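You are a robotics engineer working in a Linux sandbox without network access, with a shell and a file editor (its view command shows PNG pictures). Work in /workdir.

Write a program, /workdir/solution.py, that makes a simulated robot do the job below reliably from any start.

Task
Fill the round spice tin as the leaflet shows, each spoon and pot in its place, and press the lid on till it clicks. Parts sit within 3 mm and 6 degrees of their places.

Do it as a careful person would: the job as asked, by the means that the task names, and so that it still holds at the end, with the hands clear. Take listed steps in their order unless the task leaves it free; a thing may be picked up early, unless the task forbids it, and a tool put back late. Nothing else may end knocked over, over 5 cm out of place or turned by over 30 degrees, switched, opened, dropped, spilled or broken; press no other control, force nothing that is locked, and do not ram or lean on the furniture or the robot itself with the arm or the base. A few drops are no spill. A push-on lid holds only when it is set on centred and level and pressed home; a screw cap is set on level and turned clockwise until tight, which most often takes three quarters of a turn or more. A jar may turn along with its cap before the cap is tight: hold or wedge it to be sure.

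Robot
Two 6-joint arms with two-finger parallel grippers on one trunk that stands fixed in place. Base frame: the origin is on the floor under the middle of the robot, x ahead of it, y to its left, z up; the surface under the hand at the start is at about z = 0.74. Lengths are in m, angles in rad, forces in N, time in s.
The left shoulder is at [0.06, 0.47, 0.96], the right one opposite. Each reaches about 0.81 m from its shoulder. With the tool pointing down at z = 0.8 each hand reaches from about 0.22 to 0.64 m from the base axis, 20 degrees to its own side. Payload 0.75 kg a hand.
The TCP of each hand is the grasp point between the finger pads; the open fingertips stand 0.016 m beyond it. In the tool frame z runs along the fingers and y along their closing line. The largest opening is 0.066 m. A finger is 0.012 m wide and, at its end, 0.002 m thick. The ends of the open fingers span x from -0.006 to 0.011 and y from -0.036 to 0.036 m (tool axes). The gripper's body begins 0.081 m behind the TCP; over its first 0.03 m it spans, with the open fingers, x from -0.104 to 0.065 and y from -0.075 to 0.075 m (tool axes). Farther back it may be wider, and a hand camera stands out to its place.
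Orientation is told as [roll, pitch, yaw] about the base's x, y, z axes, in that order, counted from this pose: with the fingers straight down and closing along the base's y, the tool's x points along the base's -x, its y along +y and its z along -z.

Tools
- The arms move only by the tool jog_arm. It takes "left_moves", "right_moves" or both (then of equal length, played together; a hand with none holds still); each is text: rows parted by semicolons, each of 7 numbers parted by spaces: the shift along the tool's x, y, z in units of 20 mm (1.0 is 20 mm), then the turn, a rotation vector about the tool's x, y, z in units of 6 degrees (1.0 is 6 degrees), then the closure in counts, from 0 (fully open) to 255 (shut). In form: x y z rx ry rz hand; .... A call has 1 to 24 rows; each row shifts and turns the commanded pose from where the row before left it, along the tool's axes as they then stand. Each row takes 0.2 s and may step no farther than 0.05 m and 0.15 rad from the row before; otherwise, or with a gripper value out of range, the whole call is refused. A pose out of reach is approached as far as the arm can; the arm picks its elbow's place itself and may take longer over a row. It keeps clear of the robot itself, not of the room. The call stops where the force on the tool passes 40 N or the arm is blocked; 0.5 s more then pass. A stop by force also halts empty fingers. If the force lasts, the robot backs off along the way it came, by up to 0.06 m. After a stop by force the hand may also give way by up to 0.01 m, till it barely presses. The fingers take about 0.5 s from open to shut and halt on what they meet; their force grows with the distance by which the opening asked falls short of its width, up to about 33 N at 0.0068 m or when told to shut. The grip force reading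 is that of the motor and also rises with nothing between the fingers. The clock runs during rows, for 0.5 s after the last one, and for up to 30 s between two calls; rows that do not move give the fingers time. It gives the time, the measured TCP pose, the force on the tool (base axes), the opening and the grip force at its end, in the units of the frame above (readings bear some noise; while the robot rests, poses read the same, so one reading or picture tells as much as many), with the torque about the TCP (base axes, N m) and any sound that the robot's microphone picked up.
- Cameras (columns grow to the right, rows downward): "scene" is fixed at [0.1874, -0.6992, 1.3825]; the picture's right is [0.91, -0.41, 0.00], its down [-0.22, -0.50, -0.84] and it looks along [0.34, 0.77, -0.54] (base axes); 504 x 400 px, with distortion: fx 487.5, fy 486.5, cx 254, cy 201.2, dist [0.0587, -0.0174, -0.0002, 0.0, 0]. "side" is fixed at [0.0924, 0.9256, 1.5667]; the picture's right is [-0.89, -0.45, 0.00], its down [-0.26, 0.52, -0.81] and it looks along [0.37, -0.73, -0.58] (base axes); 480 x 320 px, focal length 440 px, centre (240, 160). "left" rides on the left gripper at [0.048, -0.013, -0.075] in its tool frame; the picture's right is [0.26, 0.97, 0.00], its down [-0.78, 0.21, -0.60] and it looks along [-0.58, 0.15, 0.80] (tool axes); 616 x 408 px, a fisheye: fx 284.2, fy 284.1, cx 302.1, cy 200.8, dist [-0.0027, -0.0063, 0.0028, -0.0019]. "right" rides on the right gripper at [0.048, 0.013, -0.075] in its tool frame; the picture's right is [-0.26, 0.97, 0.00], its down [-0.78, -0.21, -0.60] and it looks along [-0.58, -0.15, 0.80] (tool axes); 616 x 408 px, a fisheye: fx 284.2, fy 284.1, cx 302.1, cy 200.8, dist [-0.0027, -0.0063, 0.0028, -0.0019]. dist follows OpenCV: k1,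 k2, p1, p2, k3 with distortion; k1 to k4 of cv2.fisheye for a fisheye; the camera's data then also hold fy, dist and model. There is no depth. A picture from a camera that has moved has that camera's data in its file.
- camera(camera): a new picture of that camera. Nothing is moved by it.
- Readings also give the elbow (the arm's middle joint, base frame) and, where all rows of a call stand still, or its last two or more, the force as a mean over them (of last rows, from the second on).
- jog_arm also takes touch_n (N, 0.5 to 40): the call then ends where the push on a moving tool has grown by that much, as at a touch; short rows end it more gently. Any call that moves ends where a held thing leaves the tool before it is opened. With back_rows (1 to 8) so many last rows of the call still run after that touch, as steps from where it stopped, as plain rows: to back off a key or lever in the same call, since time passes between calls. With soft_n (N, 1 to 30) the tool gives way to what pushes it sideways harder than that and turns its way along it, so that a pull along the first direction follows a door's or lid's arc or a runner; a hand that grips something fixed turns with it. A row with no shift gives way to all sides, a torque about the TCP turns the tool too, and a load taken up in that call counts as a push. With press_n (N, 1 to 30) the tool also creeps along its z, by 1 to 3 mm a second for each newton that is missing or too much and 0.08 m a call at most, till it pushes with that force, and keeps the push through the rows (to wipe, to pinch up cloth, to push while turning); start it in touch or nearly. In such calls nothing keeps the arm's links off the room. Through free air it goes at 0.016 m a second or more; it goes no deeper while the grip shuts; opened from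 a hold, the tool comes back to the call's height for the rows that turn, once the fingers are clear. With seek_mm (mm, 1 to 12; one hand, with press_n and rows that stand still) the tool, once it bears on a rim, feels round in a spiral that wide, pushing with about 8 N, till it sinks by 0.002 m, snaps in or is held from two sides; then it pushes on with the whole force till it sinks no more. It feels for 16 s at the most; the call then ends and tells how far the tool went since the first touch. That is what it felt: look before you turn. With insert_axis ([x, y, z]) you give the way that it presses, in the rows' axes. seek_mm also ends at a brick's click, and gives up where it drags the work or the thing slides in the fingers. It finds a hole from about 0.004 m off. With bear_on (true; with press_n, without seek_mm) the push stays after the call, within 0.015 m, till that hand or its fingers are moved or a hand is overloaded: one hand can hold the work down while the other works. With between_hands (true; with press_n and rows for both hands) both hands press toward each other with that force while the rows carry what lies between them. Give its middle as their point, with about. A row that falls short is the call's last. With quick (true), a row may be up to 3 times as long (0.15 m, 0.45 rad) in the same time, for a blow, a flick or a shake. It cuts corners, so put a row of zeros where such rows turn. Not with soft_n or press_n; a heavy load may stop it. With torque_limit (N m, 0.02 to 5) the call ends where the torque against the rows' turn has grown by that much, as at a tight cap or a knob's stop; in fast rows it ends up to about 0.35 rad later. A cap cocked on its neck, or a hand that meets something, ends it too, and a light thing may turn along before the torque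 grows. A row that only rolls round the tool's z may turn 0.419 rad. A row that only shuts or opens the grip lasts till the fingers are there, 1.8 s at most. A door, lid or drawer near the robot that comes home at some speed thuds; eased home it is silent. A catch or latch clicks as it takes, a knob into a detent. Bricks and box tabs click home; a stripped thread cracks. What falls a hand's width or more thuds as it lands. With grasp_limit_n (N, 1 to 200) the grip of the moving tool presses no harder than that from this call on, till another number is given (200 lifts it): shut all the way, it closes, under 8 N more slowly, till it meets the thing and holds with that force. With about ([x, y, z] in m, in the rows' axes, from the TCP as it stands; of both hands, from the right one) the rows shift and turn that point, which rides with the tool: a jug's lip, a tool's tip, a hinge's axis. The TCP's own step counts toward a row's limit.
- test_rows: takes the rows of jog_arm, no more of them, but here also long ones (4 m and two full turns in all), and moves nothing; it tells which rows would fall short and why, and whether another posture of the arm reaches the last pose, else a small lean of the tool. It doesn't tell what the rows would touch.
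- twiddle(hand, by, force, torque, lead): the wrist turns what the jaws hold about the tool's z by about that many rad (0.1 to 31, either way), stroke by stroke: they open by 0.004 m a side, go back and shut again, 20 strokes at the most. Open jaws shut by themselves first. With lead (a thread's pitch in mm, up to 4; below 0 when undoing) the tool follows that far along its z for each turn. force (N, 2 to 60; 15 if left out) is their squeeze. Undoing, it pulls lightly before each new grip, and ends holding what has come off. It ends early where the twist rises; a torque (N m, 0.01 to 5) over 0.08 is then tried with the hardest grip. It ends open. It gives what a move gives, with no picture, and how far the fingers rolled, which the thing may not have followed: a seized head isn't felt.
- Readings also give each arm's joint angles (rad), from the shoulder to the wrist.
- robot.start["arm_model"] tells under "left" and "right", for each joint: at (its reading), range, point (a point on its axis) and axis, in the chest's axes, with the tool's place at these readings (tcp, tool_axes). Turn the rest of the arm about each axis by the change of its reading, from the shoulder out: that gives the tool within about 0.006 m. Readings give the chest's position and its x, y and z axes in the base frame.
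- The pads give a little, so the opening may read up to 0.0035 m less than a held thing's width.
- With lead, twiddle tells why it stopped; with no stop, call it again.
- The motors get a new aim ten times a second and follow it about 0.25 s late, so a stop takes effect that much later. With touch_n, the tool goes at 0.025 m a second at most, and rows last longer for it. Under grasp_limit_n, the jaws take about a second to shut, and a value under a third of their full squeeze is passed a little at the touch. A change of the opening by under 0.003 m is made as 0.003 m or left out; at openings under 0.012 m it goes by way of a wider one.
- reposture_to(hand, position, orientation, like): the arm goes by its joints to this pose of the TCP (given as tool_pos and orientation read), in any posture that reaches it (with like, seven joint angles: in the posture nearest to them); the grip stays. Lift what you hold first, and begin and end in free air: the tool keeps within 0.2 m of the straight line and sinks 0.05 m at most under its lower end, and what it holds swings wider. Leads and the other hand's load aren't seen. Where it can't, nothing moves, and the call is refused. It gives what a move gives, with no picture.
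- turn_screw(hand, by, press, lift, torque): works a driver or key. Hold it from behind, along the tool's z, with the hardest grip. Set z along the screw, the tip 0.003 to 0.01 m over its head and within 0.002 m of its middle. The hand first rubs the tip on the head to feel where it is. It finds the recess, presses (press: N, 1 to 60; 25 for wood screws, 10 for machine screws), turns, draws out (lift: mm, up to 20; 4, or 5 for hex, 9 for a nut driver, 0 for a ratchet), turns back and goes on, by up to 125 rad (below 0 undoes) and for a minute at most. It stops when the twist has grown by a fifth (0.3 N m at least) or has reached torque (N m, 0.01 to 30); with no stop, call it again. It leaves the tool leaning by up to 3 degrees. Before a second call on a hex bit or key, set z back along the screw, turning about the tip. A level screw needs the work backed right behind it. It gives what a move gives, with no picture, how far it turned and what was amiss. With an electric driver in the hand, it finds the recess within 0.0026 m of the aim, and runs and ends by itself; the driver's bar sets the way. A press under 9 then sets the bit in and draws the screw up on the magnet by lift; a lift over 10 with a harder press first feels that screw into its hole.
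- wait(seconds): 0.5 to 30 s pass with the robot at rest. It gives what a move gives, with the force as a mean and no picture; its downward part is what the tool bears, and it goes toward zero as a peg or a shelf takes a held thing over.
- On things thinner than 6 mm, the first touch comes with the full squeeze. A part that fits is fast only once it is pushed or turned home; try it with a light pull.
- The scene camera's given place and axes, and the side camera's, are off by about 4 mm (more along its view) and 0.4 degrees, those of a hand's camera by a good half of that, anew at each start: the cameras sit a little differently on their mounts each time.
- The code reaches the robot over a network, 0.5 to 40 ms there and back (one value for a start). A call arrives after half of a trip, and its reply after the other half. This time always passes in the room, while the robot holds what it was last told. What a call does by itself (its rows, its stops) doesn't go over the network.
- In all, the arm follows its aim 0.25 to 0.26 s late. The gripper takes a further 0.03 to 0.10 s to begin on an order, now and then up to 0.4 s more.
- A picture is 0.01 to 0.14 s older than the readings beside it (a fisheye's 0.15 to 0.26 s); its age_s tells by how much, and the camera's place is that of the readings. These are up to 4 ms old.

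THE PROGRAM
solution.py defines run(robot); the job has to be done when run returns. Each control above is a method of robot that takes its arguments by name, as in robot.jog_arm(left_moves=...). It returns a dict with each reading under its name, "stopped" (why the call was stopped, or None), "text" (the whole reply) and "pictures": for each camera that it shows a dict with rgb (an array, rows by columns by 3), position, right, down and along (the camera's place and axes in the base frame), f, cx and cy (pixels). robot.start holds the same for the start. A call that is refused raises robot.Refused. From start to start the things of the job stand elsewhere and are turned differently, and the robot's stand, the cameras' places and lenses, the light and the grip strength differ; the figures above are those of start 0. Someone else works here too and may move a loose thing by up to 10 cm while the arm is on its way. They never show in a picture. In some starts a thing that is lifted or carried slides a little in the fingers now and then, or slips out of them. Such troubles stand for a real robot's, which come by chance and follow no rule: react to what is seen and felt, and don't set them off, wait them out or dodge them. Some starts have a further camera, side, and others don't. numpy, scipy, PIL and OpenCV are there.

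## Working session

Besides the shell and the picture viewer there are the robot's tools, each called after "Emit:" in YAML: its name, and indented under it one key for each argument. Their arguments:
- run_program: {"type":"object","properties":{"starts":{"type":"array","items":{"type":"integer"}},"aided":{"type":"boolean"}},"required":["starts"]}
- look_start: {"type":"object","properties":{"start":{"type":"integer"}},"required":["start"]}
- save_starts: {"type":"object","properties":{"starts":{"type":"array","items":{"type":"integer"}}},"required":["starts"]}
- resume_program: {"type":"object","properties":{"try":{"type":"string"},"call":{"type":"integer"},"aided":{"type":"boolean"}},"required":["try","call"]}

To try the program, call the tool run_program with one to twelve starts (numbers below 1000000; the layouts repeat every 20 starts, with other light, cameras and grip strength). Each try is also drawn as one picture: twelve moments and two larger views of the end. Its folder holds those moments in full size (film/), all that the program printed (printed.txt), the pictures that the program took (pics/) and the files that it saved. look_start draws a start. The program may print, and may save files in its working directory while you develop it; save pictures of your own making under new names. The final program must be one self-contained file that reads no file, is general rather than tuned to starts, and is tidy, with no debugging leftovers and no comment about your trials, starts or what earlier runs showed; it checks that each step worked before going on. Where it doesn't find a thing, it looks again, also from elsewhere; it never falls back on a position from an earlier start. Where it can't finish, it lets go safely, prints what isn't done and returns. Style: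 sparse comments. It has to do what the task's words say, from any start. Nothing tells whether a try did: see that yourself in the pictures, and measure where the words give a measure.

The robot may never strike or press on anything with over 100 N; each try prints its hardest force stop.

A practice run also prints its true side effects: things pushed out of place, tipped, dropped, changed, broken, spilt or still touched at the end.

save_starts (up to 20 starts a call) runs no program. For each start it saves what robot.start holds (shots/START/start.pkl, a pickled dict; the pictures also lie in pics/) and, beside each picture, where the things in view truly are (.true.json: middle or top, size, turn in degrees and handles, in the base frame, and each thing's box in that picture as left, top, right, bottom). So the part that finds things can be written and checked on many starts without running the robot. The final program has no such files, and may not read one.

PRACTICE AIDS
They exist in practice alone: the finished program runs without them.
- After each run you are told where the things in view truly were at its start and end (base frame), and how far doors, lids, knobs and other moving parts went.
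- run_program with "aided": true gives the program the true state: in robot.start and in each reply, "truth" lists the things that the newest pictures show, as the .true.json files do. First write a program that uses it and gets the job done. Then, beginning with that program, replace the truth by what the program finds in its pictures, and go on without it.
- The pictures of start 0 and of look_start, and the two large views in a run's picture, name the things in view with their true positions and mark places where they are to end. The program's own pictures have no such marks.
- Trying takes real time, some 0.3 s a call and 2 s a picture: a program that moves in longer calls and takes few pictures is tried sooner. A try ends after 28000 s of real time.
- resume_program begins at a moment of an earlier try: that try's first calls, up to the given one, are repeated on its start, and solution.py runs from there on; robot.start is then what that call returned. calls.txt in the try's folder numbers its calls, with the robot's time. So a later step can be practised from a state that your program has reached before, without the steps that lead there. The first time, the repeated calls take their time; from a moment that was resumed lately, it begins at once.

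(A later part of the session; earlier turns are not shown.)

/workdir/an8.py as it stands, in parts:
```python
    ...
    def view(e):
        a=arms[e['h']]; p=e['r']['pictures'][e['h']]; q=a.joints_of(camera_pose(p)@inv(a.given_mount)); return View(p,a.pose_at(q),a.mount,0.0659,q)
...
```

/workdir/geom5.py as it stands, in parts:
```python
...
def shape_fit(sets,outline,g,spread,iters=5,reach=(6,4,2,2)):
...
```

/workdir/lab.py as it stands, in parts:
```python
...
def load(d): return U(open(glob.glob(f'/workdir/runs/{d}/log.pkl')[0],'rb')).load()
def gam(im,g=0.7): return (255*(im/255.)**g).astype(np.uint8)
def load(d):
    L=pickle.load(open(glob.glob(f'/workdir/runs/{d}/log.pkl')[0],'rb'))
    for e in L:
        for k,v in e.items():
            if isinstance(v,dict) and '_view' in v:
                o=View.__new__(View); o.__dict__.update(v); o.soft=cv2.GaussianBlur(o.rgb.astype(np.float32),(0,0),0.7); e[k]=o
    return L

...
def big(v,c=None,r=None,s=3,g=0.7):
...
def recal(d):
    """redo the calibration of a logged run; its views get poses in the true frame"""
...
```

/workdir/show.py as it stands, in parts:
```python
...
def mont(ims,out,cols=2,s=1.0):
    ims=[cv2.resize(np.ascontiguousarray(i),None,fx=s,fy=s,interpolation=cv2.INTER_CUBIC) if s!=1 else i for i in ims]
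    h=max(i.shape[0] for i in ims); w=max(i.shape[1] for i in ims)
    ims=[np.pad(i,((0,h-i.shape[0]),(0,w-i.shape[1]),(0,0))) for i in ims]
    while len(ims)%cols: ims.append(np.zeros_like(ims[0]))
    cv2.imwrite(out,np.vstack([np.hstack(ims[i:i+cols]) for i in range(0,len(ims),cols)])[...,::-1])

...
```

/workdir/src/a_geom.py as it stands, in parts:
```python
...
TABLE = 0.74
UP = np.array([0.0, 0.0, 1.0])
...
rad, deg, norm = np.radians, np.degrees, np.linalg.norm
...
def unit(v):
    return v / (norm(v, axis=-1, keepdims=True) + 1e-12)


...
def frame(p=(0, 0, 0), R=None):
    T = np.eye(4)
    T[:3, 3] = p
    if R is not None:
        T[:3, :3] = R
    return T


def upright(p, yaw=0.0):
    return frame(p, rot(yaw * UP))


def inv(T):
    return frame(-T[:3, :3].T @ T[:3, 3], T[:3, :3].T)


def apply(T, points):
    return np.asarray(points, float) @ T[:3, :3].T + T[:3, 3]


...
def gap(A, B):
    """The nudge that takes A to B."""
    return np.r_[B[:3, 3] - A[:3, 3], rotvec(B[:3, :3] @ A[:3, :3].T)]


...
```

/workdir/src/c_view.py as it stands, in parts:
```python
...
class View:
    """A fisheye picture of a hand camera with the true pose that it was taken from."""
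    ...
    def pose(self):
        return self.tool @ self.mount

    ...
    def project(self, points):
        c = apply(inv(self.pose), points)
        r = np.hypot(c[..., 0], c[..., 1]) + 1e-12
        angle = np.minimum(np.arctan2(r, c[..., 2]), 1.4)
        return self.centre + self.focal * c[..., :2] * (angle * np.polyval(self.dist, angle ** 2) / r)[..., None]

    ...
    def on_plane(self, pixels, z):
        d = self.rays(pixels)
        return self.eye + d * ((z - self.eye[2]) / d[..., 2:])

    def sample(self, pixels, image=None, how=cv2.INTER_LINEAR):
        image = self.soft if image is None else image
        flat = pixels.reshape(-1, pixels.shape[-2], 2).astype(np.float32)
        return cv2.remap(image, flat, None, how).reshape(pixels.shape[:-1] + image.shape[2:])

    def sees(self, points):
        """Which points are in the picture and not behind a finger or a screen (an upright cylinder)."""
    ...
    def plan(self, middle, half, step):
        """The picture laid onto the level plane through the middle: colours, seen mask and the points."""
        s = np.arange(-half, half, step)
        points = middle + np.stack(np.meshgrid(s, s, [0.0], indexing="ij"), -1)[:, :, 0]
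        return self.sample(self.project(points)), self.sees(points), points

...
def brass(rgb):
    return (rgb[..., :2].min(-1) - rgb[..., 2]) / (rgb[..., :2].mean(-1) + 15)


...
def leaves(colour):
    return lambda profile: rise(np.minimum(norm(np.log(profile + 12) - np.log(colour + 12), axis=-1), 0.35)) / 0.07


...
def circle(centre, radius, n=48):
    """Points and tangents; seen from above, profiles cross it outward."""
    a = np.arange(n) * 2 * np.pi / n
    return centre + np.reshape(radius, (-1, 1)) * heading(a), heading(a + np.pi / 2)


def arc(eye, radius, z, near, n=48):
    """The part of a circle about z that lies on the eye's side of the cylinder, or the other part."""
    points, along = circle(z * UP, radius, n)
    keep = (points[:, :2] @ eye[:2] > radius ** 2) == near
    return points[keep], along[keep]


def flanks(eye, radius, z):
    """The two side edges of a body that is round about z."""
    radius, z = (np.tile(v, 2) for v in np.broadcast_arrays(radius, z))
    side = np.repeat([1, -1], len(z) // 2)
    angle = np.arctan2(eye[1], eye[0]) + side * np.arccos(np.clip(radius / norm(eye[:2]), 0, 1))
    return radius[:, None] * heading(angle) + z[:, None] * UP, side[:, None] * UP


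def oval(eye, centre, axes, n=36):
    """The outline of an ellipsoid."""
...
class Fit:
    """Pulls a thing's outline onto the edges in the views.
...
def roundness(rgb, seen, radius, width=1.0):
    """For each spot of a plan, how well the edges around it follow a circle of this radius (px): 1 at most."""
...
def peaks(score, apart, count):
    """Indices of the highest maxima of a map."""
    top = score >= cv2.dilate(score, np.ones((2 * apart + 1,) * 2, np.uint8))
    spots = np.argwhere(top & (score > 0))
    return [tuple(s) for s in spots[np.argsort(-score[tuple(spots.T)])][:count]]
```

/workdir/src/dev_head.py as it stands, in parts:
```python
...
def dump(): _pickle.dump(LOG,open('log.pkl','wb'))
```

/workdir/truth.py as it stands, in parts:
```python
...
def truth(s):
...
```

View /workdir/start0/pics/000_scene.png

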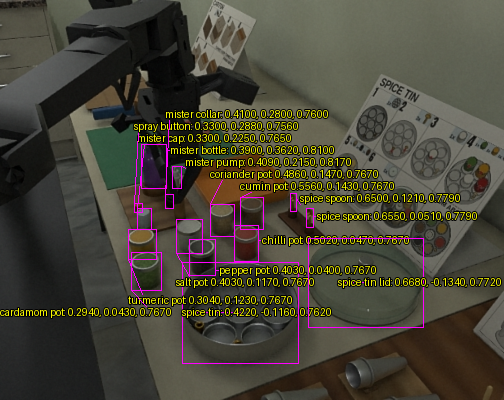

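View /workdir/v/f.png

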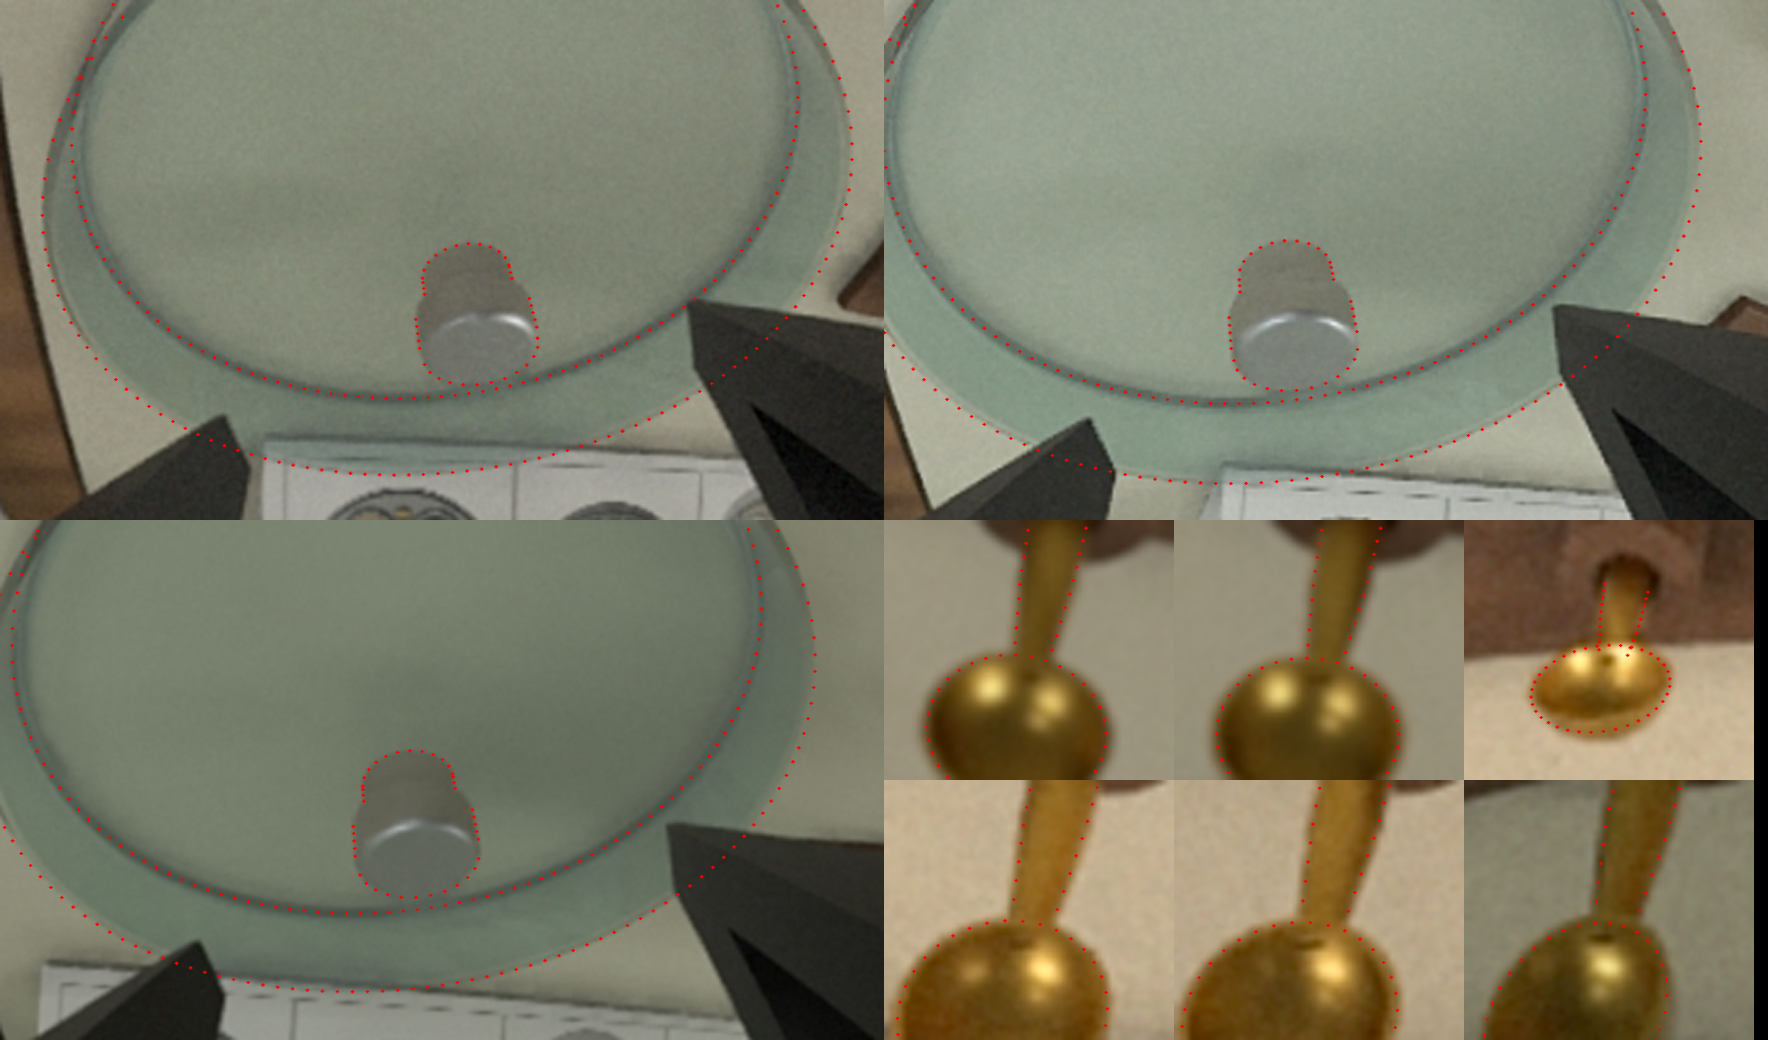

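```bash
cd /workdir && cat geom5.py truth.py show.py; ls runs; python3 -c "
from truth import truth
for t in truth(0): print(t)
"
```

```text
from lab import *
def shape_fit(sets,outline,g,spread,iters=5,reach=(6,4,2,2)):
    n=len(g)
    for it in range(iters):
        H=np.eye(n)*1e5; b=np.zeros(n); sh=[]
        for e in sets:
            f=Fit(e[0],lambda eye:outline(g,eye),e[1],spread,reach); T=f.pose; e[2:]=[f]; sh.append(f.share); rows=[];G=[]
            for v in e[0]:
                eye=apply(inv(T),v.eye)
                for i,(p,a,r) in enumerate(outline(g,eye)):
                    if not len(p): continue
                    seen=v.sees(apply(T,p))
                    if not seen.any(): continue
                    m=f.measure(v,p[seen],a[seen],r,3,False); rows.append(m)
                    def D(d):
                        q=outline(g+d,eye)[i][0]
                        return (((q-p)[seen]@T[:3,:3].T)*m[:,:3]).sum(1)/1e-7 if q.shape==p.shape else 0*m[:,0]
                    G.append(np.array([D(d) for d in np.eye(n)*1e-7]).T)
            m=np.vstack(rows); G=np.vstack(G); w=np.sqrt((m[:,7]>1)/(1+(m[:,6]/1.)**2)**2)[:,None]
            J=np.vstack([m[:,:6]*w,np.diag(1/np.array(spread))]); Pm=np.eye(len(J))-J@np.linalg.pinv(J); G=Pm@np.vstack([G*w,np.zeros((6,n))]); r=Pm@np.r_[m[:,6]*w[:,0],-gap(e[1],T)/spread]; H+=G.T@G; b+=G.T@r
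        g=g+np.linalg.solve(H,b); print(g*1e3,np.mean(sh))
    return g
if __name__=='__main__':
  LS=[];SS=[]
  for s in (0,5,9):
    L,tr,T0,m=recal(f'009_start{s}'); S=[e for e in L if e['tag']=='shot']
    for e in S:
        v=e['v']
        if e['kind']=='lid': LS.append([[v],frame([*tr['spice tin lid'][0]['centre'][:2],.74])])
        if e['kind']=='spoon':
            t=min(tr['spice spoon'],key=lambda t:abs(v.project(np.array(t['centre']))[0]-300)); SS.append([[v],upright([*t['centre'][:2],.748],rad(t['yaw']))])
  def lid(g,eye):
    return [(*circle(g[1]*UP,g[0],120),any_edge),(*circle(g[3]*UP,g[2],120),dark_line),(*flanks(eye,g[4],np.linspace(.052,.061,5)),any_edge),(*flanks(eye,g[5],np.linspace(.040,.044,3)),any_edge),(*arc(eye,g[5],g[6],True,24),any_edge),(*arc(eye,g[7],.064,False,24),any_edge)]
  g=shape_fit(LS,lid,np.array([.1015,.039,.1035,.001,.0135,.0105,.039,.012]),[.003]*3+[.004]*3,6)
  ims=[]
  for e in LS[1::3]:
    v=e[0][0];T=e[2].pose; im,d=big(v,(300,100),(170,100),2.6,.8); ims.append(im); print(gap(e[1],T)*1e3)
    for p,_,_ in lid(g,apply(inv(T),v.eye)): d(v.project(apply(T,p)))
  def spoon(g,eye):
    z=np.linspace(.02,.039,10)
    return [(*oval(eye,np.array([0,g[3],.052]),g[:3]),leaves_brass),(*flanks(eye,np.interp(z,[.02,.03,.04],g[4:7]),z),leaves_brass)]
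  g=shape_fit(SS,spoon,np.array([.01,.004,.01,0,.00325,.0028,.0022]),[.002]*3+[.01,.01,.02],6,(12,8,4,2,2))
  sp=[]
  for e in SS[1::2][:6]:
    v=e[0][0];T=e[2].pose; im,d=big(v,v.project(T[:3,3]+.04*UP),(29,26),5,.8); sp.append(im); print(gap(e[1],T)*1e3,e[2].share)
    for p,_,_ in spoon(g,apply(inv(T),v.eye)): d(v.project(apply(T,p)))
  ims.append(np.vstack([np.hstack(sp[:3]),np.hstack(sp[3:])]))
  mont(ims,'v/f.png',2)
import json
def truth(s):
    th={}
    for cam in ['scene','right','left','side']:
        try: L=json.load(open(f'/workdir/shots/{s}/pics/000_{cam}.true.json'))['things']
        except FileNotFoundError: continue
        for t in L:
            th[(t['name'],tuple(t.get('centre',[0])))]=t
    return list(th.values())
import cv2, numpy as np
def mont(ims,out,cols=2,s=1.0):
    ims=[cv2.resize(np.ascontiguousarray(i),None,fx=s,fy=s,interpolation=cv2.INTER_CUBIC) if s!=1 else i for i in ims]
    h=max(i.shape[0] for i in ims); w=max(i.shape[1] for i in ims)
    ims=[np.pad(i,((0,h-i.shape[0]),(0,w-i.shape[1]),(0,0))) for i in ims]
    while len(ims)%cols: ims.append(np.zeros_like(ims[0]))
    cv2.imwrite(out,np.vstack([np.hstack(ims[i:i+cols]) for i in range(0,len(ims),cols)])[...,::-1])

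def plot(series,size=(520,330),title='',lines=True,xr=None,yr=None):
    import numpy as np, cv2
    im=np.full((size[1],size[0],3),255,np.uint8)
    X=np.concatenate([np.ravel(s[0]) for s in series]); Y=np.concatenate([np.ravel(s[1]) for s in series])
    x0,x1=xr or (X.min(),X.max()); y0,y1=yr or (Y.min(),Y.max())
    f=lambda x,y:(int(40+(x-x0)/(x1-x0+1e-12)*(size[0]-50)),int(size[1]-20-(y-y0)/(y1-y0+1e-12)*(size[1]-40)))
    for t in np.linspace(0,1,5):
        x=x0+t*(x1-x0); y=y0+t*(y1-y0)
        cv2.line(im,f(x,y0),f(x,y1),(225,)*3); cv2.line(im,f(x0,y),f(x1,y),(225,)*3)
        cv2.putText(im,'%.3g'%x,(f(x,y0)[0]-12,size[1]-5),0,.35,(0,0,0)); cv2.putText(im,'%.3g'%y,(0,f(x0,y)[1]+3),0,.35,(0,0,0))
    cols=[(220,0,0),(0,0,220),(0,150,0),(200,120,0),(150,0,150),(0,150,150)]
    for i,s in enumerate(series):
        P=[f(x,y) for x,y in zip(s[0],s[1])]; c=cols[i%6]
        for p in P: cv2.circle(im,p,2,c,-1)
        if (s[2] if len(s)>2 else lines):
            for a,b in zip(P,P[1:]): cv2.line(im,a,b,c,1,cv2.LINE_AA)
    cv2.putText(im,title,(45,13),0,.45,(0,0,0)); return im
002_start15
003_start0
004_start0
004_start3
004_start5
005_start0
005_start3
005_start5
005_start7
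006_start0
007_start0
008_start0
008_start3
009_start0
009_start5
009_start9
{'name': 'spice tin', 'centre': [0.422, -0.116, 0.762], 'size': [0.2, 0.2, 0.044], 'yaw': -85.0, 'tilt': 0, 'foot_top_z': [0.74, 0.784], 'box': [267, 146, 334, 196]}
{'name': 'salt pot', 'centre': [0.403, 0.117, 0.767], 'size': [0.05, 0.05, 0.054], 'yaw': 82.0, 'tilt': 0, 'foot_top_z': [0.74, 0.794], 'box': [266, 204, 286, 232]}
{'name': 'chilli pot', 'centre': [0.502, 0.047, 0.767], 'size': [0.05, 0.05, 0.054], 'yaw': 90.0, 'tilt': 0, 'foot_top_z': [0.74, 0.794], 'box': [244, 179, 262, 205]}
{'name': 'turmeric pot', 'centre': [0.304, 0.123, 0.767], 'size': [0.05, 0.05, 0.054], 'yaw': 108.0, 'tilt': 0, 'foot_top_z': [0.74, 0.794], 'box': [300, 217, 321, 245]}
{'name': 'cardamom pot', 'centre': [0.294, 0.043, 0.767], 'size': [0.05, 0.05, 0.054], 'yaw': 87.0, 'tilt': 0, 'foot_top_z': [0.74, 0.794], 'box': [314, 200, 335, 227]}
{'name': 'cumin pot', 'centre': [0.556, 0.143, 0.767], 'size': [0.05, 0.05, 0.054], 'yaw': 91.0, 'tilt': 0, 'foot_top_z': [0.74, 0.794], 'box': [210, 193, 229, 220]}
{'name': 'pepper pot', 'centre': [0.403, 0.04, 0.767], 'size': [0.05, 0.05, 0.054], 'yaw': 110.0, 'tilt': 0, 'foot_top_z': [0.74, 0.794], 'box': [277, 188, 296, 214]}
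{'name': 'coriander pot', 'centre': [0.486, 0.147, 0.767], 'size': [0.05, 0.05, 0.054], 'yaw': 85.0, 'tilt': 0, 'foot_top_z': [0.74, 0.794], 'box': [233, 201, 252, 228]}
{'name': 'spice spoon', 'centre': [0.65, 0.121, 0.779], 'size': [0.02, 0.008, 0.062], 'yaw': -86.0, 'tilt': 0, 'foot_top_z': [0.748, 0.81], 'box': [192, 180, 197, 193]}
{'name': 'spice spoon', 'centre': [0.655, 0.051, 0.779], 'size': [0.02, 0.008, 0.062], 'yaw': -86.0, 'tilt': 0, 'foot_top_z': [0.748, 0.81], 'box': [204, 166, 208, 180]}
{'name': 'spice tin lid', 'centre': [0.668, -0.134, 0.772], 'size': [0.207, 0.207, 0.064], 'yaw': 91.0, 'tilt': 0, 'foot_top_z': [0.74, 0.804], 'box': [200, 127, 263, 172]}
{'name': 'mister pump', 'centre': [0.409, 0.215, 0.817], 'size': [0.024, 0.024, 0.138], 'yaw': -90.0, 'tilt': 2, 'foot_top_z': [0.748, 0.886], 'box': [254, 204, 264, 224]}
{'name': 'mister cap', 'centre': [0.33, 0.225, 0.765], 'size': [0.029, 0.029, 0.035], 'yaw': 90.0, 'tilt': 0, 'foot_top_z': [0.748, 0.783], 'box': [279, 246, 292, 265]}
{'name': 'spray button', 'centre': [0.33, 0.288, 0.756], 'size': [0.016, 0.016, 0.017], 'yaw': -90.0, 'tilt': 0, 'foot_top_z': [0.748, 0.765], 'box': [271, 271, 279, 281]}
{'name': 'mister bottle', 'centre': [0.39, 0.362, 0.81], 'size': [0.052, 0.052, 0.125], 'yaw': -90.0, 'tilt': 0, 'foot_top_z': [0.748, 0.873], 'box': [225, 250, 249, 296]}
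{'name': 'mister collar', 'centre': [0.41, 0.28, 0.76], 'size': [0.032, 0.032, 0.025], 'yaw': 90.0, 'tilt': 0, 'foot_top_z': [0.748, 0.773], 'box': [243, 254, 252, 268]}
```

```bash
cd /workdir && cat > an20.py <<'E'
from lab import *
L=load('009_start5'); S=[e for e in L if e['tag']=='shot']
print([(i,e['kind'],e['h']) for i,e in enumerate(S)])
mont([gam(e['v'].rgb,.8) for e in S if e['kind'] in('survey','pot')][:9],'v/a.png',3)
E
python3 an20.py
```

```text
[(0, 'survey', 'right'), (1, 'survey', 'right'), (2, 'high', 'right'), (3, 'socket', 'right'), (4, 'socket', 'right'), (5, 'socket', 'right'), (6, 'socket', 'right'), (7, 'high', 'right'), (8, 'lid', 'right'), (9, 'lid', 'right'), (10, 'lid', 'right'), (11, 'high', 'right'), (12, 'pot', 'right'), (13, 'pot', 'right'), (14, 'pot', 'right'), (15, 'pot', 'right'), (16, 'high', 'right'), (17, 'survey', 'left'), (18, 'survey', 'left'), (19, 'spoon', 'left'), (20, 'spoon', 'left'), (21, 'spoon', 'left'), (22, 'spoon', 'left'), (23, 'spoon', 'left'), (24, 'high', 'left')]
```

View /workdir/v/a.png

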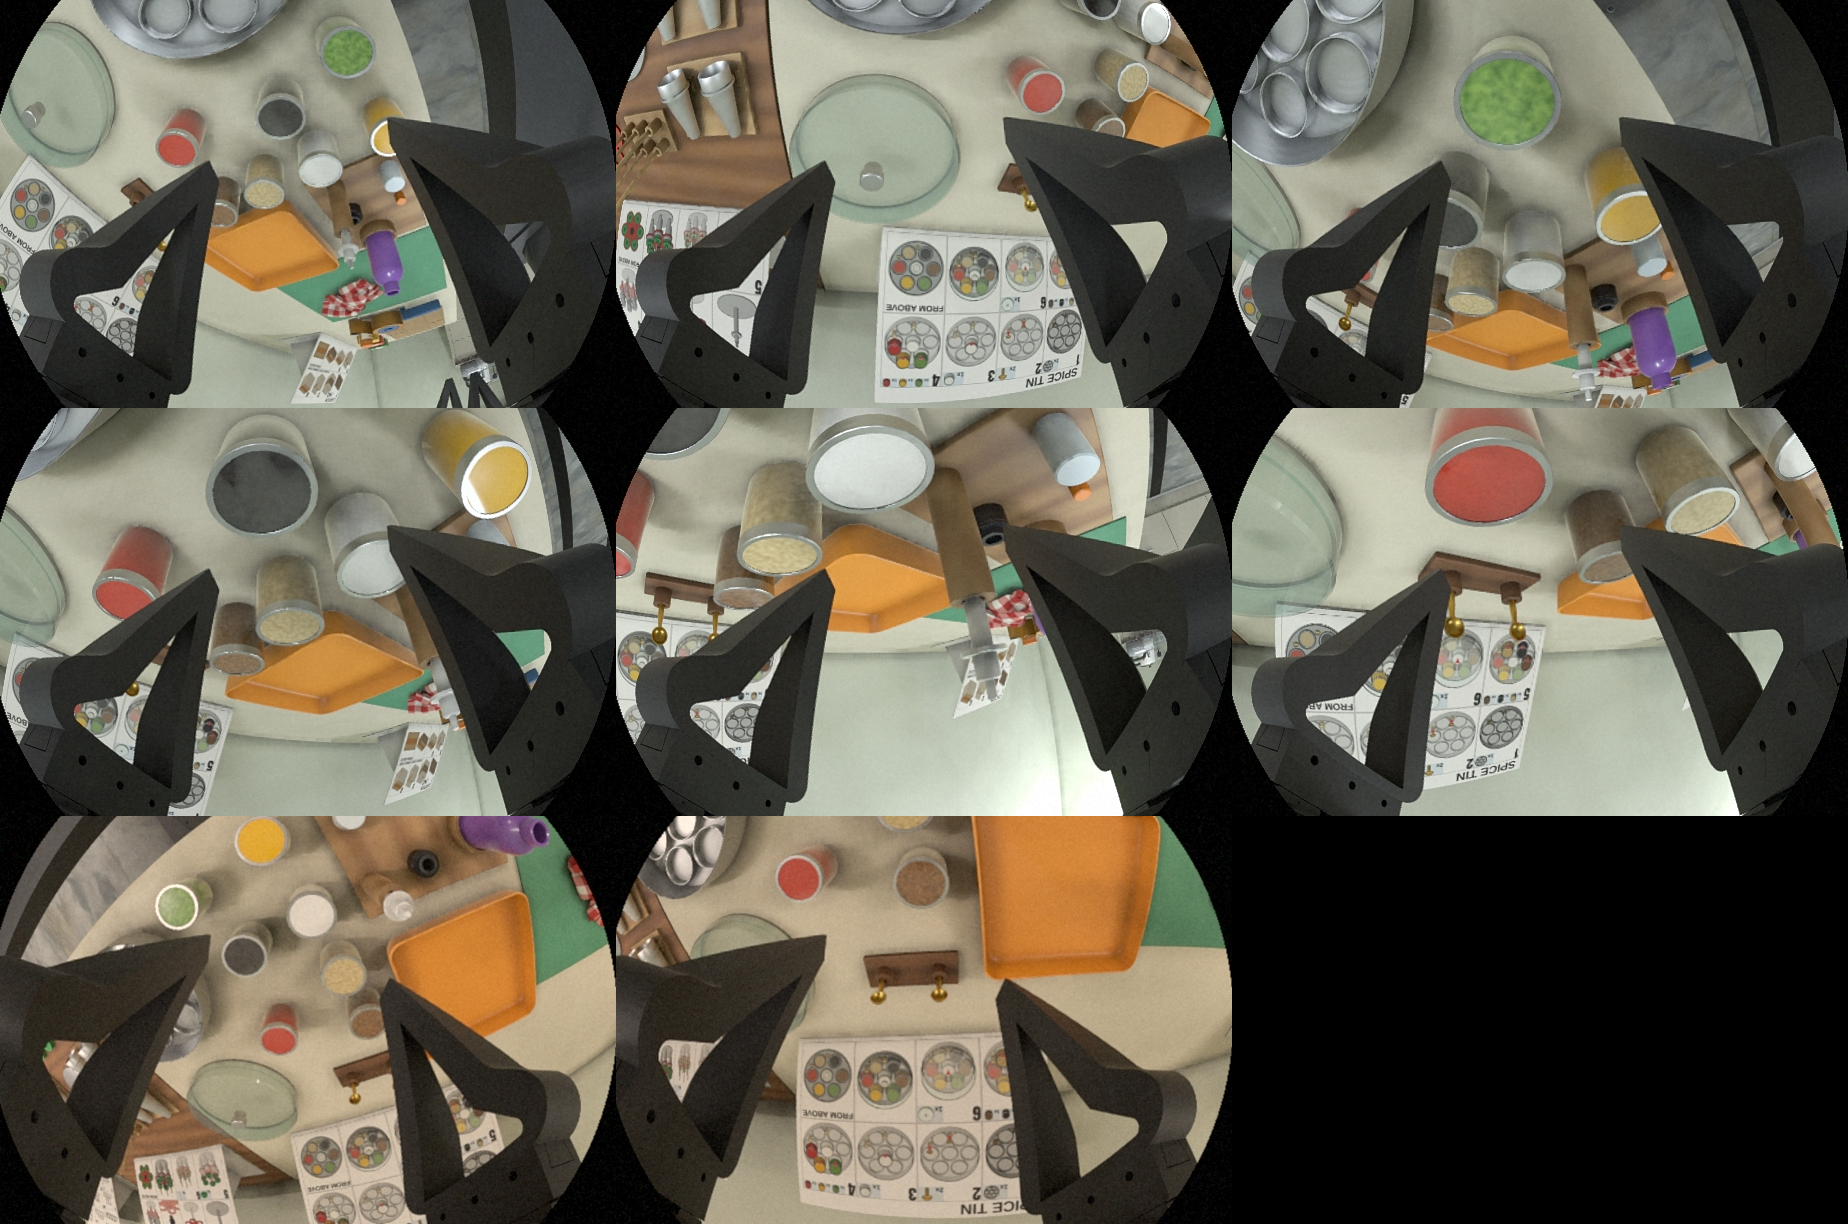

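```bash
cd /workdir && cat > an21.py <<'E'
from lab import *
from geom5 import shape_fit
import pickle
D={}
for s in (0,5,9):
    L,tr,T0,m=recal(f'009_start{s}'); D[s]=([(e.get('kind','cal'),e['h'],e['v'].__dict__) for e in L if e['tag'] in('shot','cal')],tr,T0)
    print(np.abs(m).mean(0))
pickle.dump(D,open('D9.pkl','wb'))
E
python3 an21.py; cat >> lab.py <<'E'
def D9():
    D=pickle.load(open('/workdir/D9.pkl','rb')); out={}
    for s,(V,tr,T0) in D.items():
        W=[]
        for k,h,d in V:
            o=View.__new__(View); o.__dict__.update(d); W.append((k,h,o))
        out[s]=(W,tr,T0)
    return out
E
cat > an22.py <<'E'
from lab import *
from geom5 import shape_fit
S=[]
for s,(W,tr,T0) in D9().items():
    for k,h,v in W:
        if k=='pot':
            for n,t in tr.items():
                if n.endswith(' pot'):
                    c=np.array([*t[0]['centre'][:2],.74])
                    if norm(c+.05*UP-v.eye)<.17 and v.sees(circle(c+.054*UP,.026)[0]).mean()>.7: S.append([[v],frame(c),None,n][:2])
print(len(S))
def pot(g,eye):
    return [(*circle(g[1]*UP,g[0]),any_edge),(*arc(eye,g[2],.054,False),any_edge),(*arc(eye,g[2],g[3],True),any_edge),(*flanks(eye,g[4],np.linspace(.008,.04,8)),any_edge),(*arc(eye,g[4],g[5],True),any_edge)]
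g=shape_fit(S,pot,np.array([.022,.054,.025,.0465,.0245,.001]),[.002,.002,.0005]+[.004]*3,4,(5,3,2,2))
ims=[]
for e in S[:12]:
    v=e[0][0];T=e[2].pose; im,d=big(v,v.project(T[:3,3]+.04*UP),(75,65),3,.8); ims.append(im); print(gap(e[1],T)*1e3,e[2].share)
    for p,_,_ in pot(g,apply(inv(T),v.eye)): d(v.project(apply(T,p)),(0,0,255))
mont(ims,'v/a.png',4)
E
python3 an22.py
```

```text
[0.36 0.22 0.68 0.56 0.35 0.37]
[0.37 0.25 0.4  0.54 0.4  0.37]
[0.36 0.32 0.44 0.49 0.49 0.32]
14
[22.07 53.89 25.23 46.33 24.75  1.6 ] 0.5227723342600825
[22.08 53.82 25.34 46.23 24.92  2.1 ] 0.5967701807472245
[22.05 53.8  25.36 46.17 25.02  3.04] 0.6610171542394205
[22.04 53.76 25.37 46.13 25.08  3.51] 0.672279529855819
[-0.61 -0.92  0.41  1.55 -1.06  0.  ] 0.6923076923076923
[ 0.2   0.08  0.34  0.56 -1.3   0.  ] 0.7633587786259542
[-0.39  1.04 -0.11 -1.33  0.18 -0.  ] 0.7064220183486238
[-0.46  1.95  0.86  1.98 -0.2   0.  ] 0.8157894736842105
[ 1.59  0.09 -0.5   0.88 -1.77 -0.  ] 0.7441860465116279
[ 1.93 -1.44 -0.93  0.35 -1.07 -0.  ] 0.7846153846153846
[-0.45  0.24 -0.12 -0.22  0.22 -0.  ] 0.21495327102803738
[ 1.38 -2.02 -0.34  0.47  0.97  0.  ] 0.44
[ 0.32 -2.63 -0.95 -1.05  1.95 -0.  ] 0.8303571428571429
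[-0.59 -0.87  0.05  1.76  0.04  0.  ] 0.6666666666666666
[-0.75 -0.18  0.31  0.22  0.16  0.  ] 0.7076923076923077
[-0.88 -0.51  0.02 -0.91  0.61 -0.  ] 0.6421052631578947
```

View /workdir/v/a.png

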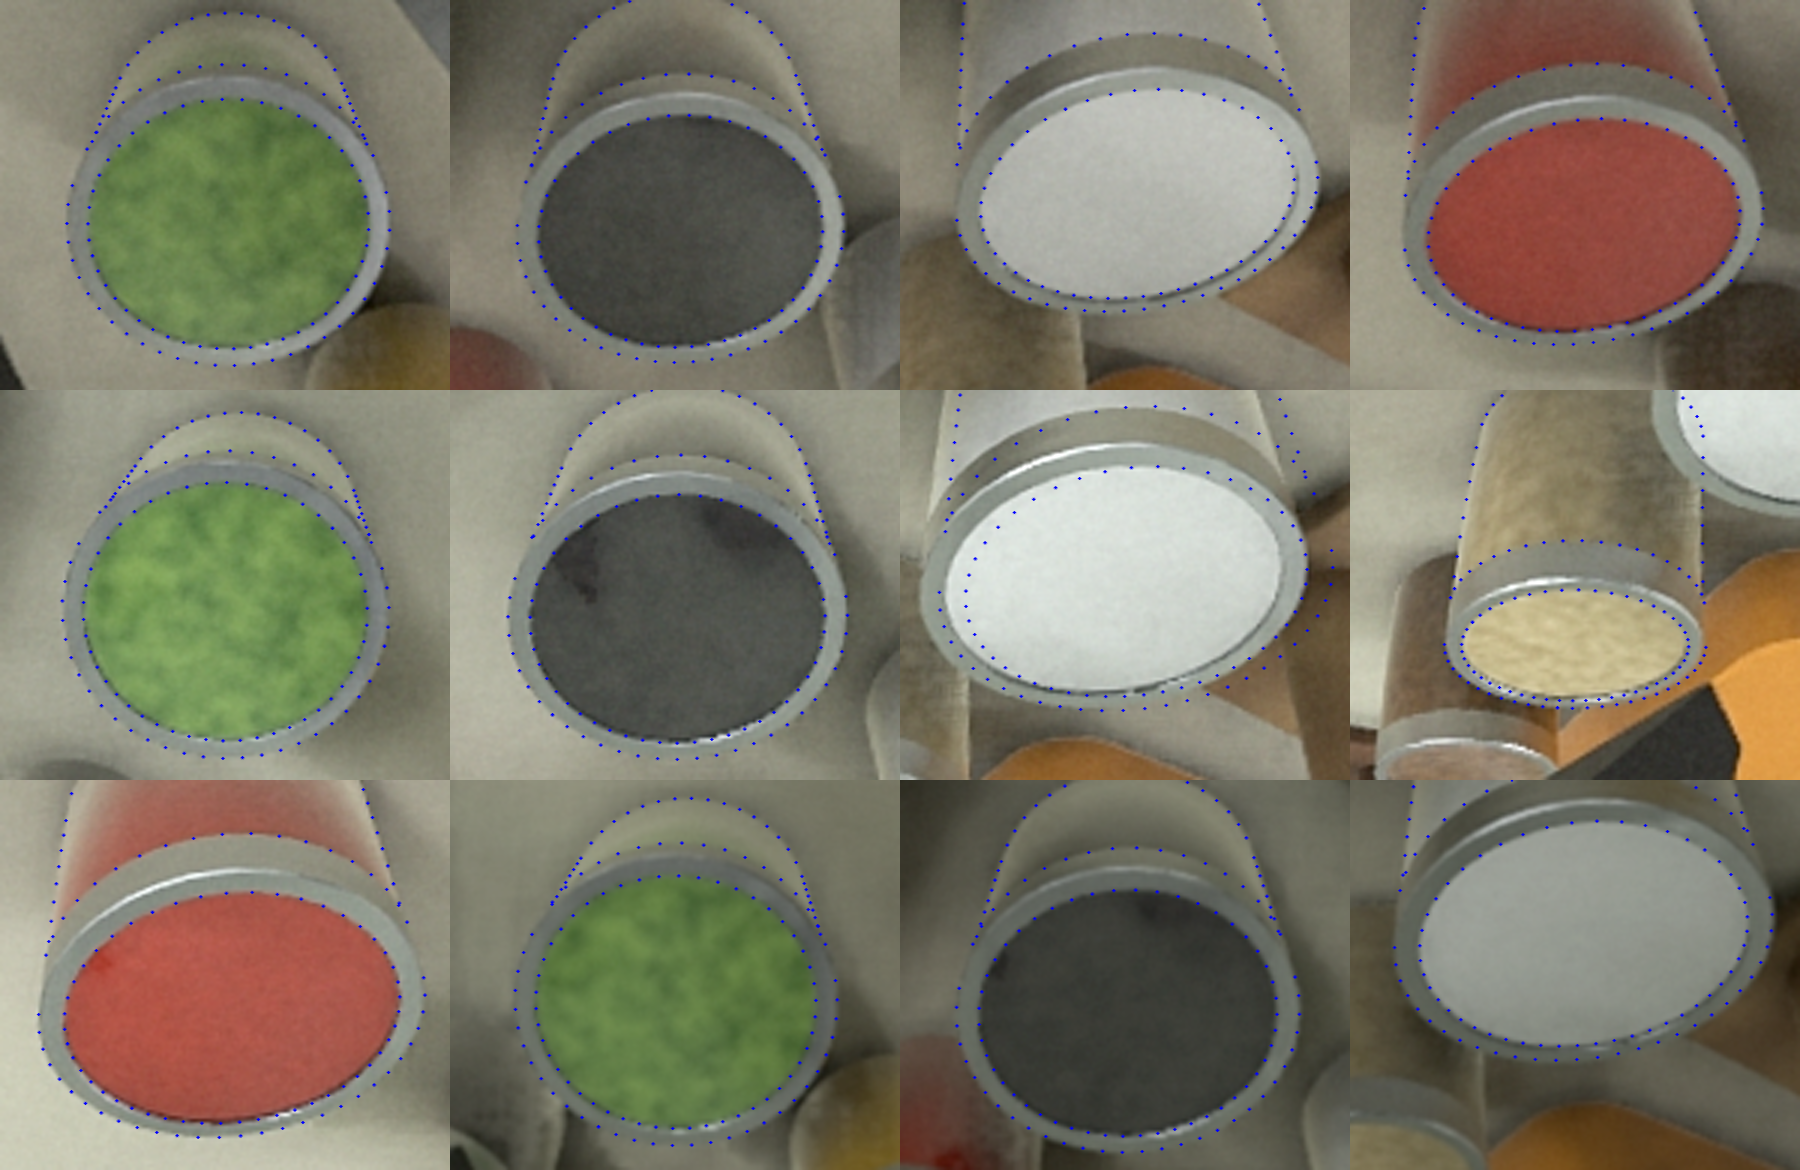

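```bash
cd /workdir && cat > src/e_things.py <<'E'


# ---------------------------------------------------------------- pots, spoons and lid

STANDING = np.array([0.006, 0.006, 0.0015, 0.005, 0.005, 0.5])
LOOSE = np.array([0.004, 0.004, 0.004, 0.1, 0.1, 0.5])


class Thing:
    """Its frame lies under its middle, z up. solids are cylinders (radius, top); it is gripped at grip_height."""

    def __init__(self, name, place):
        self.name, self.place = name, place
        self.pose, self.seated = None, False

    def guesses(self, pose):
        return [pose]

    def fit(self, view, pose, spread, reaches=(12, 7, 4, 2, 2)):
        fits = [Fit([view], self.outline(view, T), T, spread, reaches) for T in self.guesses(pose)]
        return max(fits, key=lambda f: f.share)

    def met(self, fit):
        return fit.share > self.least_share and fit.count > self.least_count


class Pot(Thing):
    solids = [(0.0253, 0.054)]
    width, grip_height = 0.0506, 0.043
    least_share, least_count = 0.55, 35

    @staticmethod
    def colour(view, pose):
        points = apply(pose, np.vstack([circle(0.054 * UP, r, 16)[0] for r in (0.004, 0.008, 0.012, 0.016)]))
        seen = view.sees(points)
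        return np.median(view.sample(view.project(points))[seen], 0) if seen.any() else np.zeros(3)

    def outline(self, view, pose):
        inner = leaves(self.colour(view, pose))
        return lambda eye: [(*circle(0.0538 * UP, 0.022), inner), (*arc(eye, 0.0253, 0.0538, False, 36), any_edge),
                            (*arc(eye, 0.0253, 0.0462, True, 36), any_edge)]

    def candidates(self, view, middle):
        step = 0.0012
        rgb, seen, points = view.plan(np.r_[middle[:2], TABLE + 0.055], 0.24, step)
        score = roundness(rgb, seen, 0.022 / step) + 0.5 * roundness(rgb, seen, 0.0253 / step)
        return [frame(points[s] - 0.054 * UP) for s in peaks(score - 0.45, 15, 12)]


class Spoon(Thing):
    solids = [(0.0105, 0.062)]
    width, grip_height = 0.02, 0.052
    least_share, least_count = 0.5, 16

    def guesses(self, pose):
        return [pose @ upright(np.zeros(3), rad(60) * k) for k in range(6)]

    def outline(self, view, pose):
        return self.edges

    @staticmethod
    def edges(eye):
        z = np.linspace(0.02, 0.04, 8)
        stem, along = flanks(eye, np.interp(z, [0.02, 0.03, 0.04], [0.0033, 0.0029, 0.002]), z)
        centre, axes = np.array([0, -0.0026, 0.052]), np.array([0.0094, 0.0036, 0.0094])
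        e, d = (eye - centre) / axes, unit((stem - eye) / axes)
        clear = norm(e - (d @ e)[:, None] * d, axis=1) > 1.15
        return [(*oval(eye, centre, axes), leaves_brass), (stem[clear], along[clear], leaves_brass)]

    def candidates(self, view, middle):
        step = 0.0012
        rgb, seen, points = view.plan(np.r_[middle[:2], TABLE + 0.058], 0.24, step)
        tint = (brass(rgb) * seen).astype(np.float32)
        disc = cv2.getStructuringElement(cv2.MORPH_ELLIPSE, (23, 23))
        score = cv2.GaussianBlur(cv2.morphologyEx(tint, cv2.MORPH_TOPHAT, disc), (0, 0), 2.5)
        return [frame(points[s] - 0.052 * UP) for s in peaks(score - 0.15, 12, 6)]


class Lid(Thing):
    solids = [(0.1035, 0.039), (0.014, 0.064)]
    width, grip_height = 0.0276, 0.056
    least_share, least_count = 0.42, 60

    def outline(self, view, pose):
        return self.edges

    @staticmethod
    def edges(eye):
        return [(*circle(0.039 * UP, 0.1027, 120), any_edge), (*circle(0.0045 * UP, 0.1035, 120), dark_line),
                (*flanks(eye, 0.0138, np.linspace(0.052, 0.061, 5)), any_edge),
                (*arc(eye, 0.0109, 0.039, True, 24), any_edge), (*arc(eye, 0.0134, 0.064, False, 24), any_edge)]

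    def candidates(self, view, middle):
        step, score = 0.002, 0
        for z in (0.0045, 0.039):
            rgb, seen, points = view.plan(np.r_[middle[:2], TABLE + z], 0.36, step)
            score = score + roundness(rgb, seen, 0.103 / step, 1.3)
        return [frame(np.r_[points[s][:2], TABLE]) for s in peaks(score - 0.3, 15, 3)]
E
cat > an23.py <<'E'
from lab import *
import time
cols={}
for s,(W,tr,T0) in D9().items():
    for i,(k,h,v) in enumerate(W):
        if k not in('survey','high','lid','spoon'): continue
        mid=v.on_plane(np.array([300,110.]),.78)
        out=[]
        for th in (Pot('pot',0),Spoon('spice spoon',0),Lid('lid',0)):
            t0=time.time()
            for T in th.candidates(v,mid):
                f=th.fit(v,T,STANDING,(5,3,2,2))
                n,t=min(((n,t) for n in tr for t in tr[n]),key=lambda x:norm(f.pose[:2,3]-x[1]['centre'][:2]))
                d=norm(f.pose[:2,3]-t['centre'][:2]); ok=n.endswith(th.name) and d<.012
                if ok or th.met(f): out.append('%s%s %.1f %.2f/%d%s'%('' if ok else 'FALSE '+th.name+':',n.replace('spice ','').replace(' pot','')[:7],d*1e3,f.share,f.count,'' if th.met(f) else ' MISS'))
        print(s,i,k,h,' | '.join(out))
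E
python3 an23.py
```

```text
0 17 survey right cardamo 0.7 0.36/30 MISS | pepper 1.0 0.32/27 MISS | coriand 1.0 0.57/48 | chilli 2.8 0.53/25 MISS | salt 0.9 0.33/28 MISS | cumin 5.0 0.48/21 MISS | turmeri 1.1 0.47/16 MISS | tin lid 2.8 0.66/134
0 18 survey right chilli 1.5 0.45/38 MISS | salt 3.1 0.55/24 MISS | tin lid 2.0 0.63/148
0 19 high right pepper 1.5 0.56/47 | salt 2.3 0.53/40 MISS | spoon 5.1 0.80/40 | tin lid 2.7 0.62/124
0 24 high right pepper 1.4 0.62/52 | salt 2.4 0.56/44 | spoon 5.8 0.88/44 | tin lid 2.6 0.59/119
0 25 lid right chilli 5.5 0.36/19 MISS | tin lid 2.1 0.64/159
0 26 lid right tin lid 2.2 0.72/138
0 27 lid right tin lid 3.0 0.57/102
0 28 high right pepper 1.3 0.57/48 | salt 3.0 0.40/34 MISS | spoon 4.7 0.94/47 | tin lid 2.4 0.64/134
0 33 high right pepper 1.8 0.36/30 MISS | salt 6.1 0.54/36 MISS | turmeri 3.5 0.64/27 MISS | spoon 3.3 0.88/44 | FALSE spice spoon:spoon 33.0 0.61/31 | tin lid 2.0 0.63/133
0 34 survey left turmeri 4.9 0.25/16 MISS | cardamo 2.2 0.51/43 MISS | salt 2.0 0.38/32 MISS | chilli 5.3 0.32/27 MISS | coriand 3.6 0.63/53 | pepper 4.0 0.42/21 MISS | cumin 3.5 0.45/30 MISS | spoon 2.6 0.66/33 | spoon 4.9 0.62/31 | tin lid 3.4 0.60/164
0 35 survey left chilli 3.5 0.23/19 MISS | cumin 4.8 0.46/39 MISS | spoon 8.7 0.47/22 MISS | spoon 3.1 0.46/22 MISS
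0 36 spoon left spoon 4.9 0.40/19 MISS | spoon 0.7 0.57/24 | tin lid 4.8 0.54/50 MISS
0 37 spoon left spoon 1.1 0.84/42 | spoon 2.3 0.86/43 | tin lid 5.2 0.54/59 MISS
0 38 spoon left spoon 0.7 0.82/41 | spoon 6.5 0.57/20
0 39 spoon left spoon 2.1 0.80/40 | spoon 4.1 0.84/42 | tin lid 4.2 0.56/75
0 40 spoon left spoon 3.3 0.46/23 MISS | spoon 1.0 0.64/32 | tin lid 11.2 0.32/51 MISS
0 41 high left chilli 6.3 0.29/24 MISS | cumin 3.1 0.38/32 MISS | coriand 3.2 0.83/53 | spoon 3.4 0.65/32 | spoon 2.8 0.63/31
5 16 survey right chilli 0.9 0.34/23 MISS | pepper 2.8 0.46/39 MISS | cardamo 1.5 0.54/45 MISS | salt 2.5 0.50/42 MISS | coriand 3.1 0.60/50 | cumin 3.6 0.66/25 MISS | turmeri 1.7 0.50/16 MISS | tin lid 2.0 0.66/123
5 17 survey right chilli 2.9 0.48/30 MISS | coriand 2.4 0.67/56 | pepper 4.0 0.55/17 MISS | salt 6.6 0.50/24 MISS | tin lid 2.8 0.60/144
5 18 high right pepper 1.7 0.73/61 | salt 4.3 0.61/38 | spoon 5.2 0.86/43 | tin lid 3.1 0.60/119
5 23 high right pepper 1.4 0.75/63 | salt 4.6 0.56/36 | spoon 3.6 0.84/42 | tin lid 3.0 0.64/127
5 24 lid right chilli 6.5 0.35/29 MISS | tin lid 3.3 0.71/166
5 25 lid right chilli 6.3 0.68/23 MISS | FALSE spice spoon:tin lid 131.3 0.55/28 | tin lid 3.2 0.72/137
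5 26 lid right tin lid 3.1 0.67/116
5 27 high right pepper 1.7 0.61/51 | salt 5.0 0.50/42 MISS | spoon 4.0 0.90/45 | tin lid 2.9 0.67/144
5 32 high right pepper 2.5 0.44/37 MISS | turmeri 2.1 0.57/33 MISS | chilli 2.1 0.47/16 MISS | salt 2.6 0.55/32 MISS | cardamo 1.1 0.54/14 MISS | spoon 4.7 0.84/42 | FALSE spice spoon:spoon 37.2 0.51/26 | tin lid 3.1 0.65/130
5 33 survey left turmeri 5.4 0.35/23 MISS | cardamo 2.5 0.51/38 MISS | pepper 0.8 0.39/33 MISS | chilli 3.7 0.35/29 MISS | salt 1.7 0.48/40 MISS | cumin 2.7 0.56/29 MISS | coriand 1.5 0.67/56 | FALSE spice spoon:spoon 31.1 0.51/26 | tin lid 3.1 0.60/165
5 34 survey left chilli 0.6 0.23/19 MISS | cumin 2.4 0.49/41 MISS | spoon 2.4 0.59/29 | spoon 0.9 0.57/28
5 35 spoon left spoon 3.9 0.38/20 MISS | spoon 2.5 0.51/25 | tin lid 4.3 0.61/69
5 36 spoon left spoon 1.8 0.74/37 | spoon 1.3 0.82/41
5 37 spoon left spoon 11.4 0.25/13 MISS | spoon 3.8 0.67/35
5 38 spoon left spoon 1.1 0.72/36 | spoon 0.7 0.76/38 | tin lid 9.8 0.56/49 MISS
5 39 spoon left spoon 1.5 0.86/43 | spoon 1.1 0.64/32
5 40 high left chilli 3.6 0.31/25 MISS | cumin 1.4 0.38/32 MISS | coriand 1.4 0.72/54 | spoon 0.6 0.64/32 | spoon 1.8 0.78/39
9 16 survey right turmeri 4.7 0.33/21 MISS | salt 0.7 0.69/58 | chilli 2.9 0.35/25 MISS | cardamo 0.4 0.54/45 MISS | pepper 0.4 0.46/39 MISS | coriand 2.1 0.56/47 | tin lid 2.7 0.62/132
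9 17 survey right chilli 1.4 0.32/27 MISS | coriand 1.2 0.52/44 MISS | salt 5.1 0.52/22 MISS | spoon 3.5 0.80/28 | tin lid 1.2 0.55/137
9 18 high right pepper 1.5 0.46/39 MISS | salt 3.7 0.59/41 | spoon 7.3 0.94/47 | tin lid 1.7 0.54/120
9 23 high right pepper 1.7 0.49/41 MISS | salt 3.7 0.57/39 | spoon 7.1 0.88/44 | tin lid 2.0 0.56/123
9 24 lid right chilli 2.9 0.39/24 MISS | cumin 0.6 0.50/16 MISS | tin lid 1.4 0.67/156
9 25 lid right cumin 2.2 0.72/38 | tin lid 1.5 0.69/134
9 26 lid right cumin 1.9 0.76/31 MISS | tin lid 0.8 0.61/109
9 27 high right pepper 1.7 0.50/42 MISS | salt 3.8 0.63/53 | chilli 1.3 0.51/21 MISS | spoon 5.2 0.82/41 | tin lid 1.5 0.61/138
9 32 high right turmeri 2.5 0.35/29 MISS | pepper 1.5 0.32/27 MISS | cardamo 1.4 0.53/25 MISS | salt 1.6 0.72/42 | spoon 2.3 0.69/36 | tin lid 1.5 0.58/133
9 33 survey left cardamo 1.9 0.48/40 MISS | turmeri 2.2 0.35/29 MISS | pepper 5.2 0.40/23 MISS | salt 2.5 0.44/37 MISS | chilli 4.0 0.30/25 MISS | cumin 5.0 0.31/26 MISS | coriand 3.7 0.52/44 MISS | tin lid 4.3 0.57/158
9 34 survey left chilli 4.3 0.53/28 MISS | cumin 3.4 0.27/23 MISS | spoon 3.7 0.67/33 | spoon 4.4 0.67/33
9 35 spoon left spoon 3.5 0.72/36 | spoon 5.8 0.80/40
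9 36 spoon left spoon 1.5 0.63/27 | spoon 5.6 0.62/31 | tin lid 4.0 0.59/104
9 37 spoon left spoon 2.4 0.56/28 | spoon 6.3 0.78/39
9 38 high left chilli 1.8 0.30/25 MISS | cumin 4.3 0.33/28 MISS | coriand 3.7 0.72/49 | spoon 4.0 0.69/34 | spoon 4.3 0.63/31 | FALSE lid:tin 3.1 0.45/73
```

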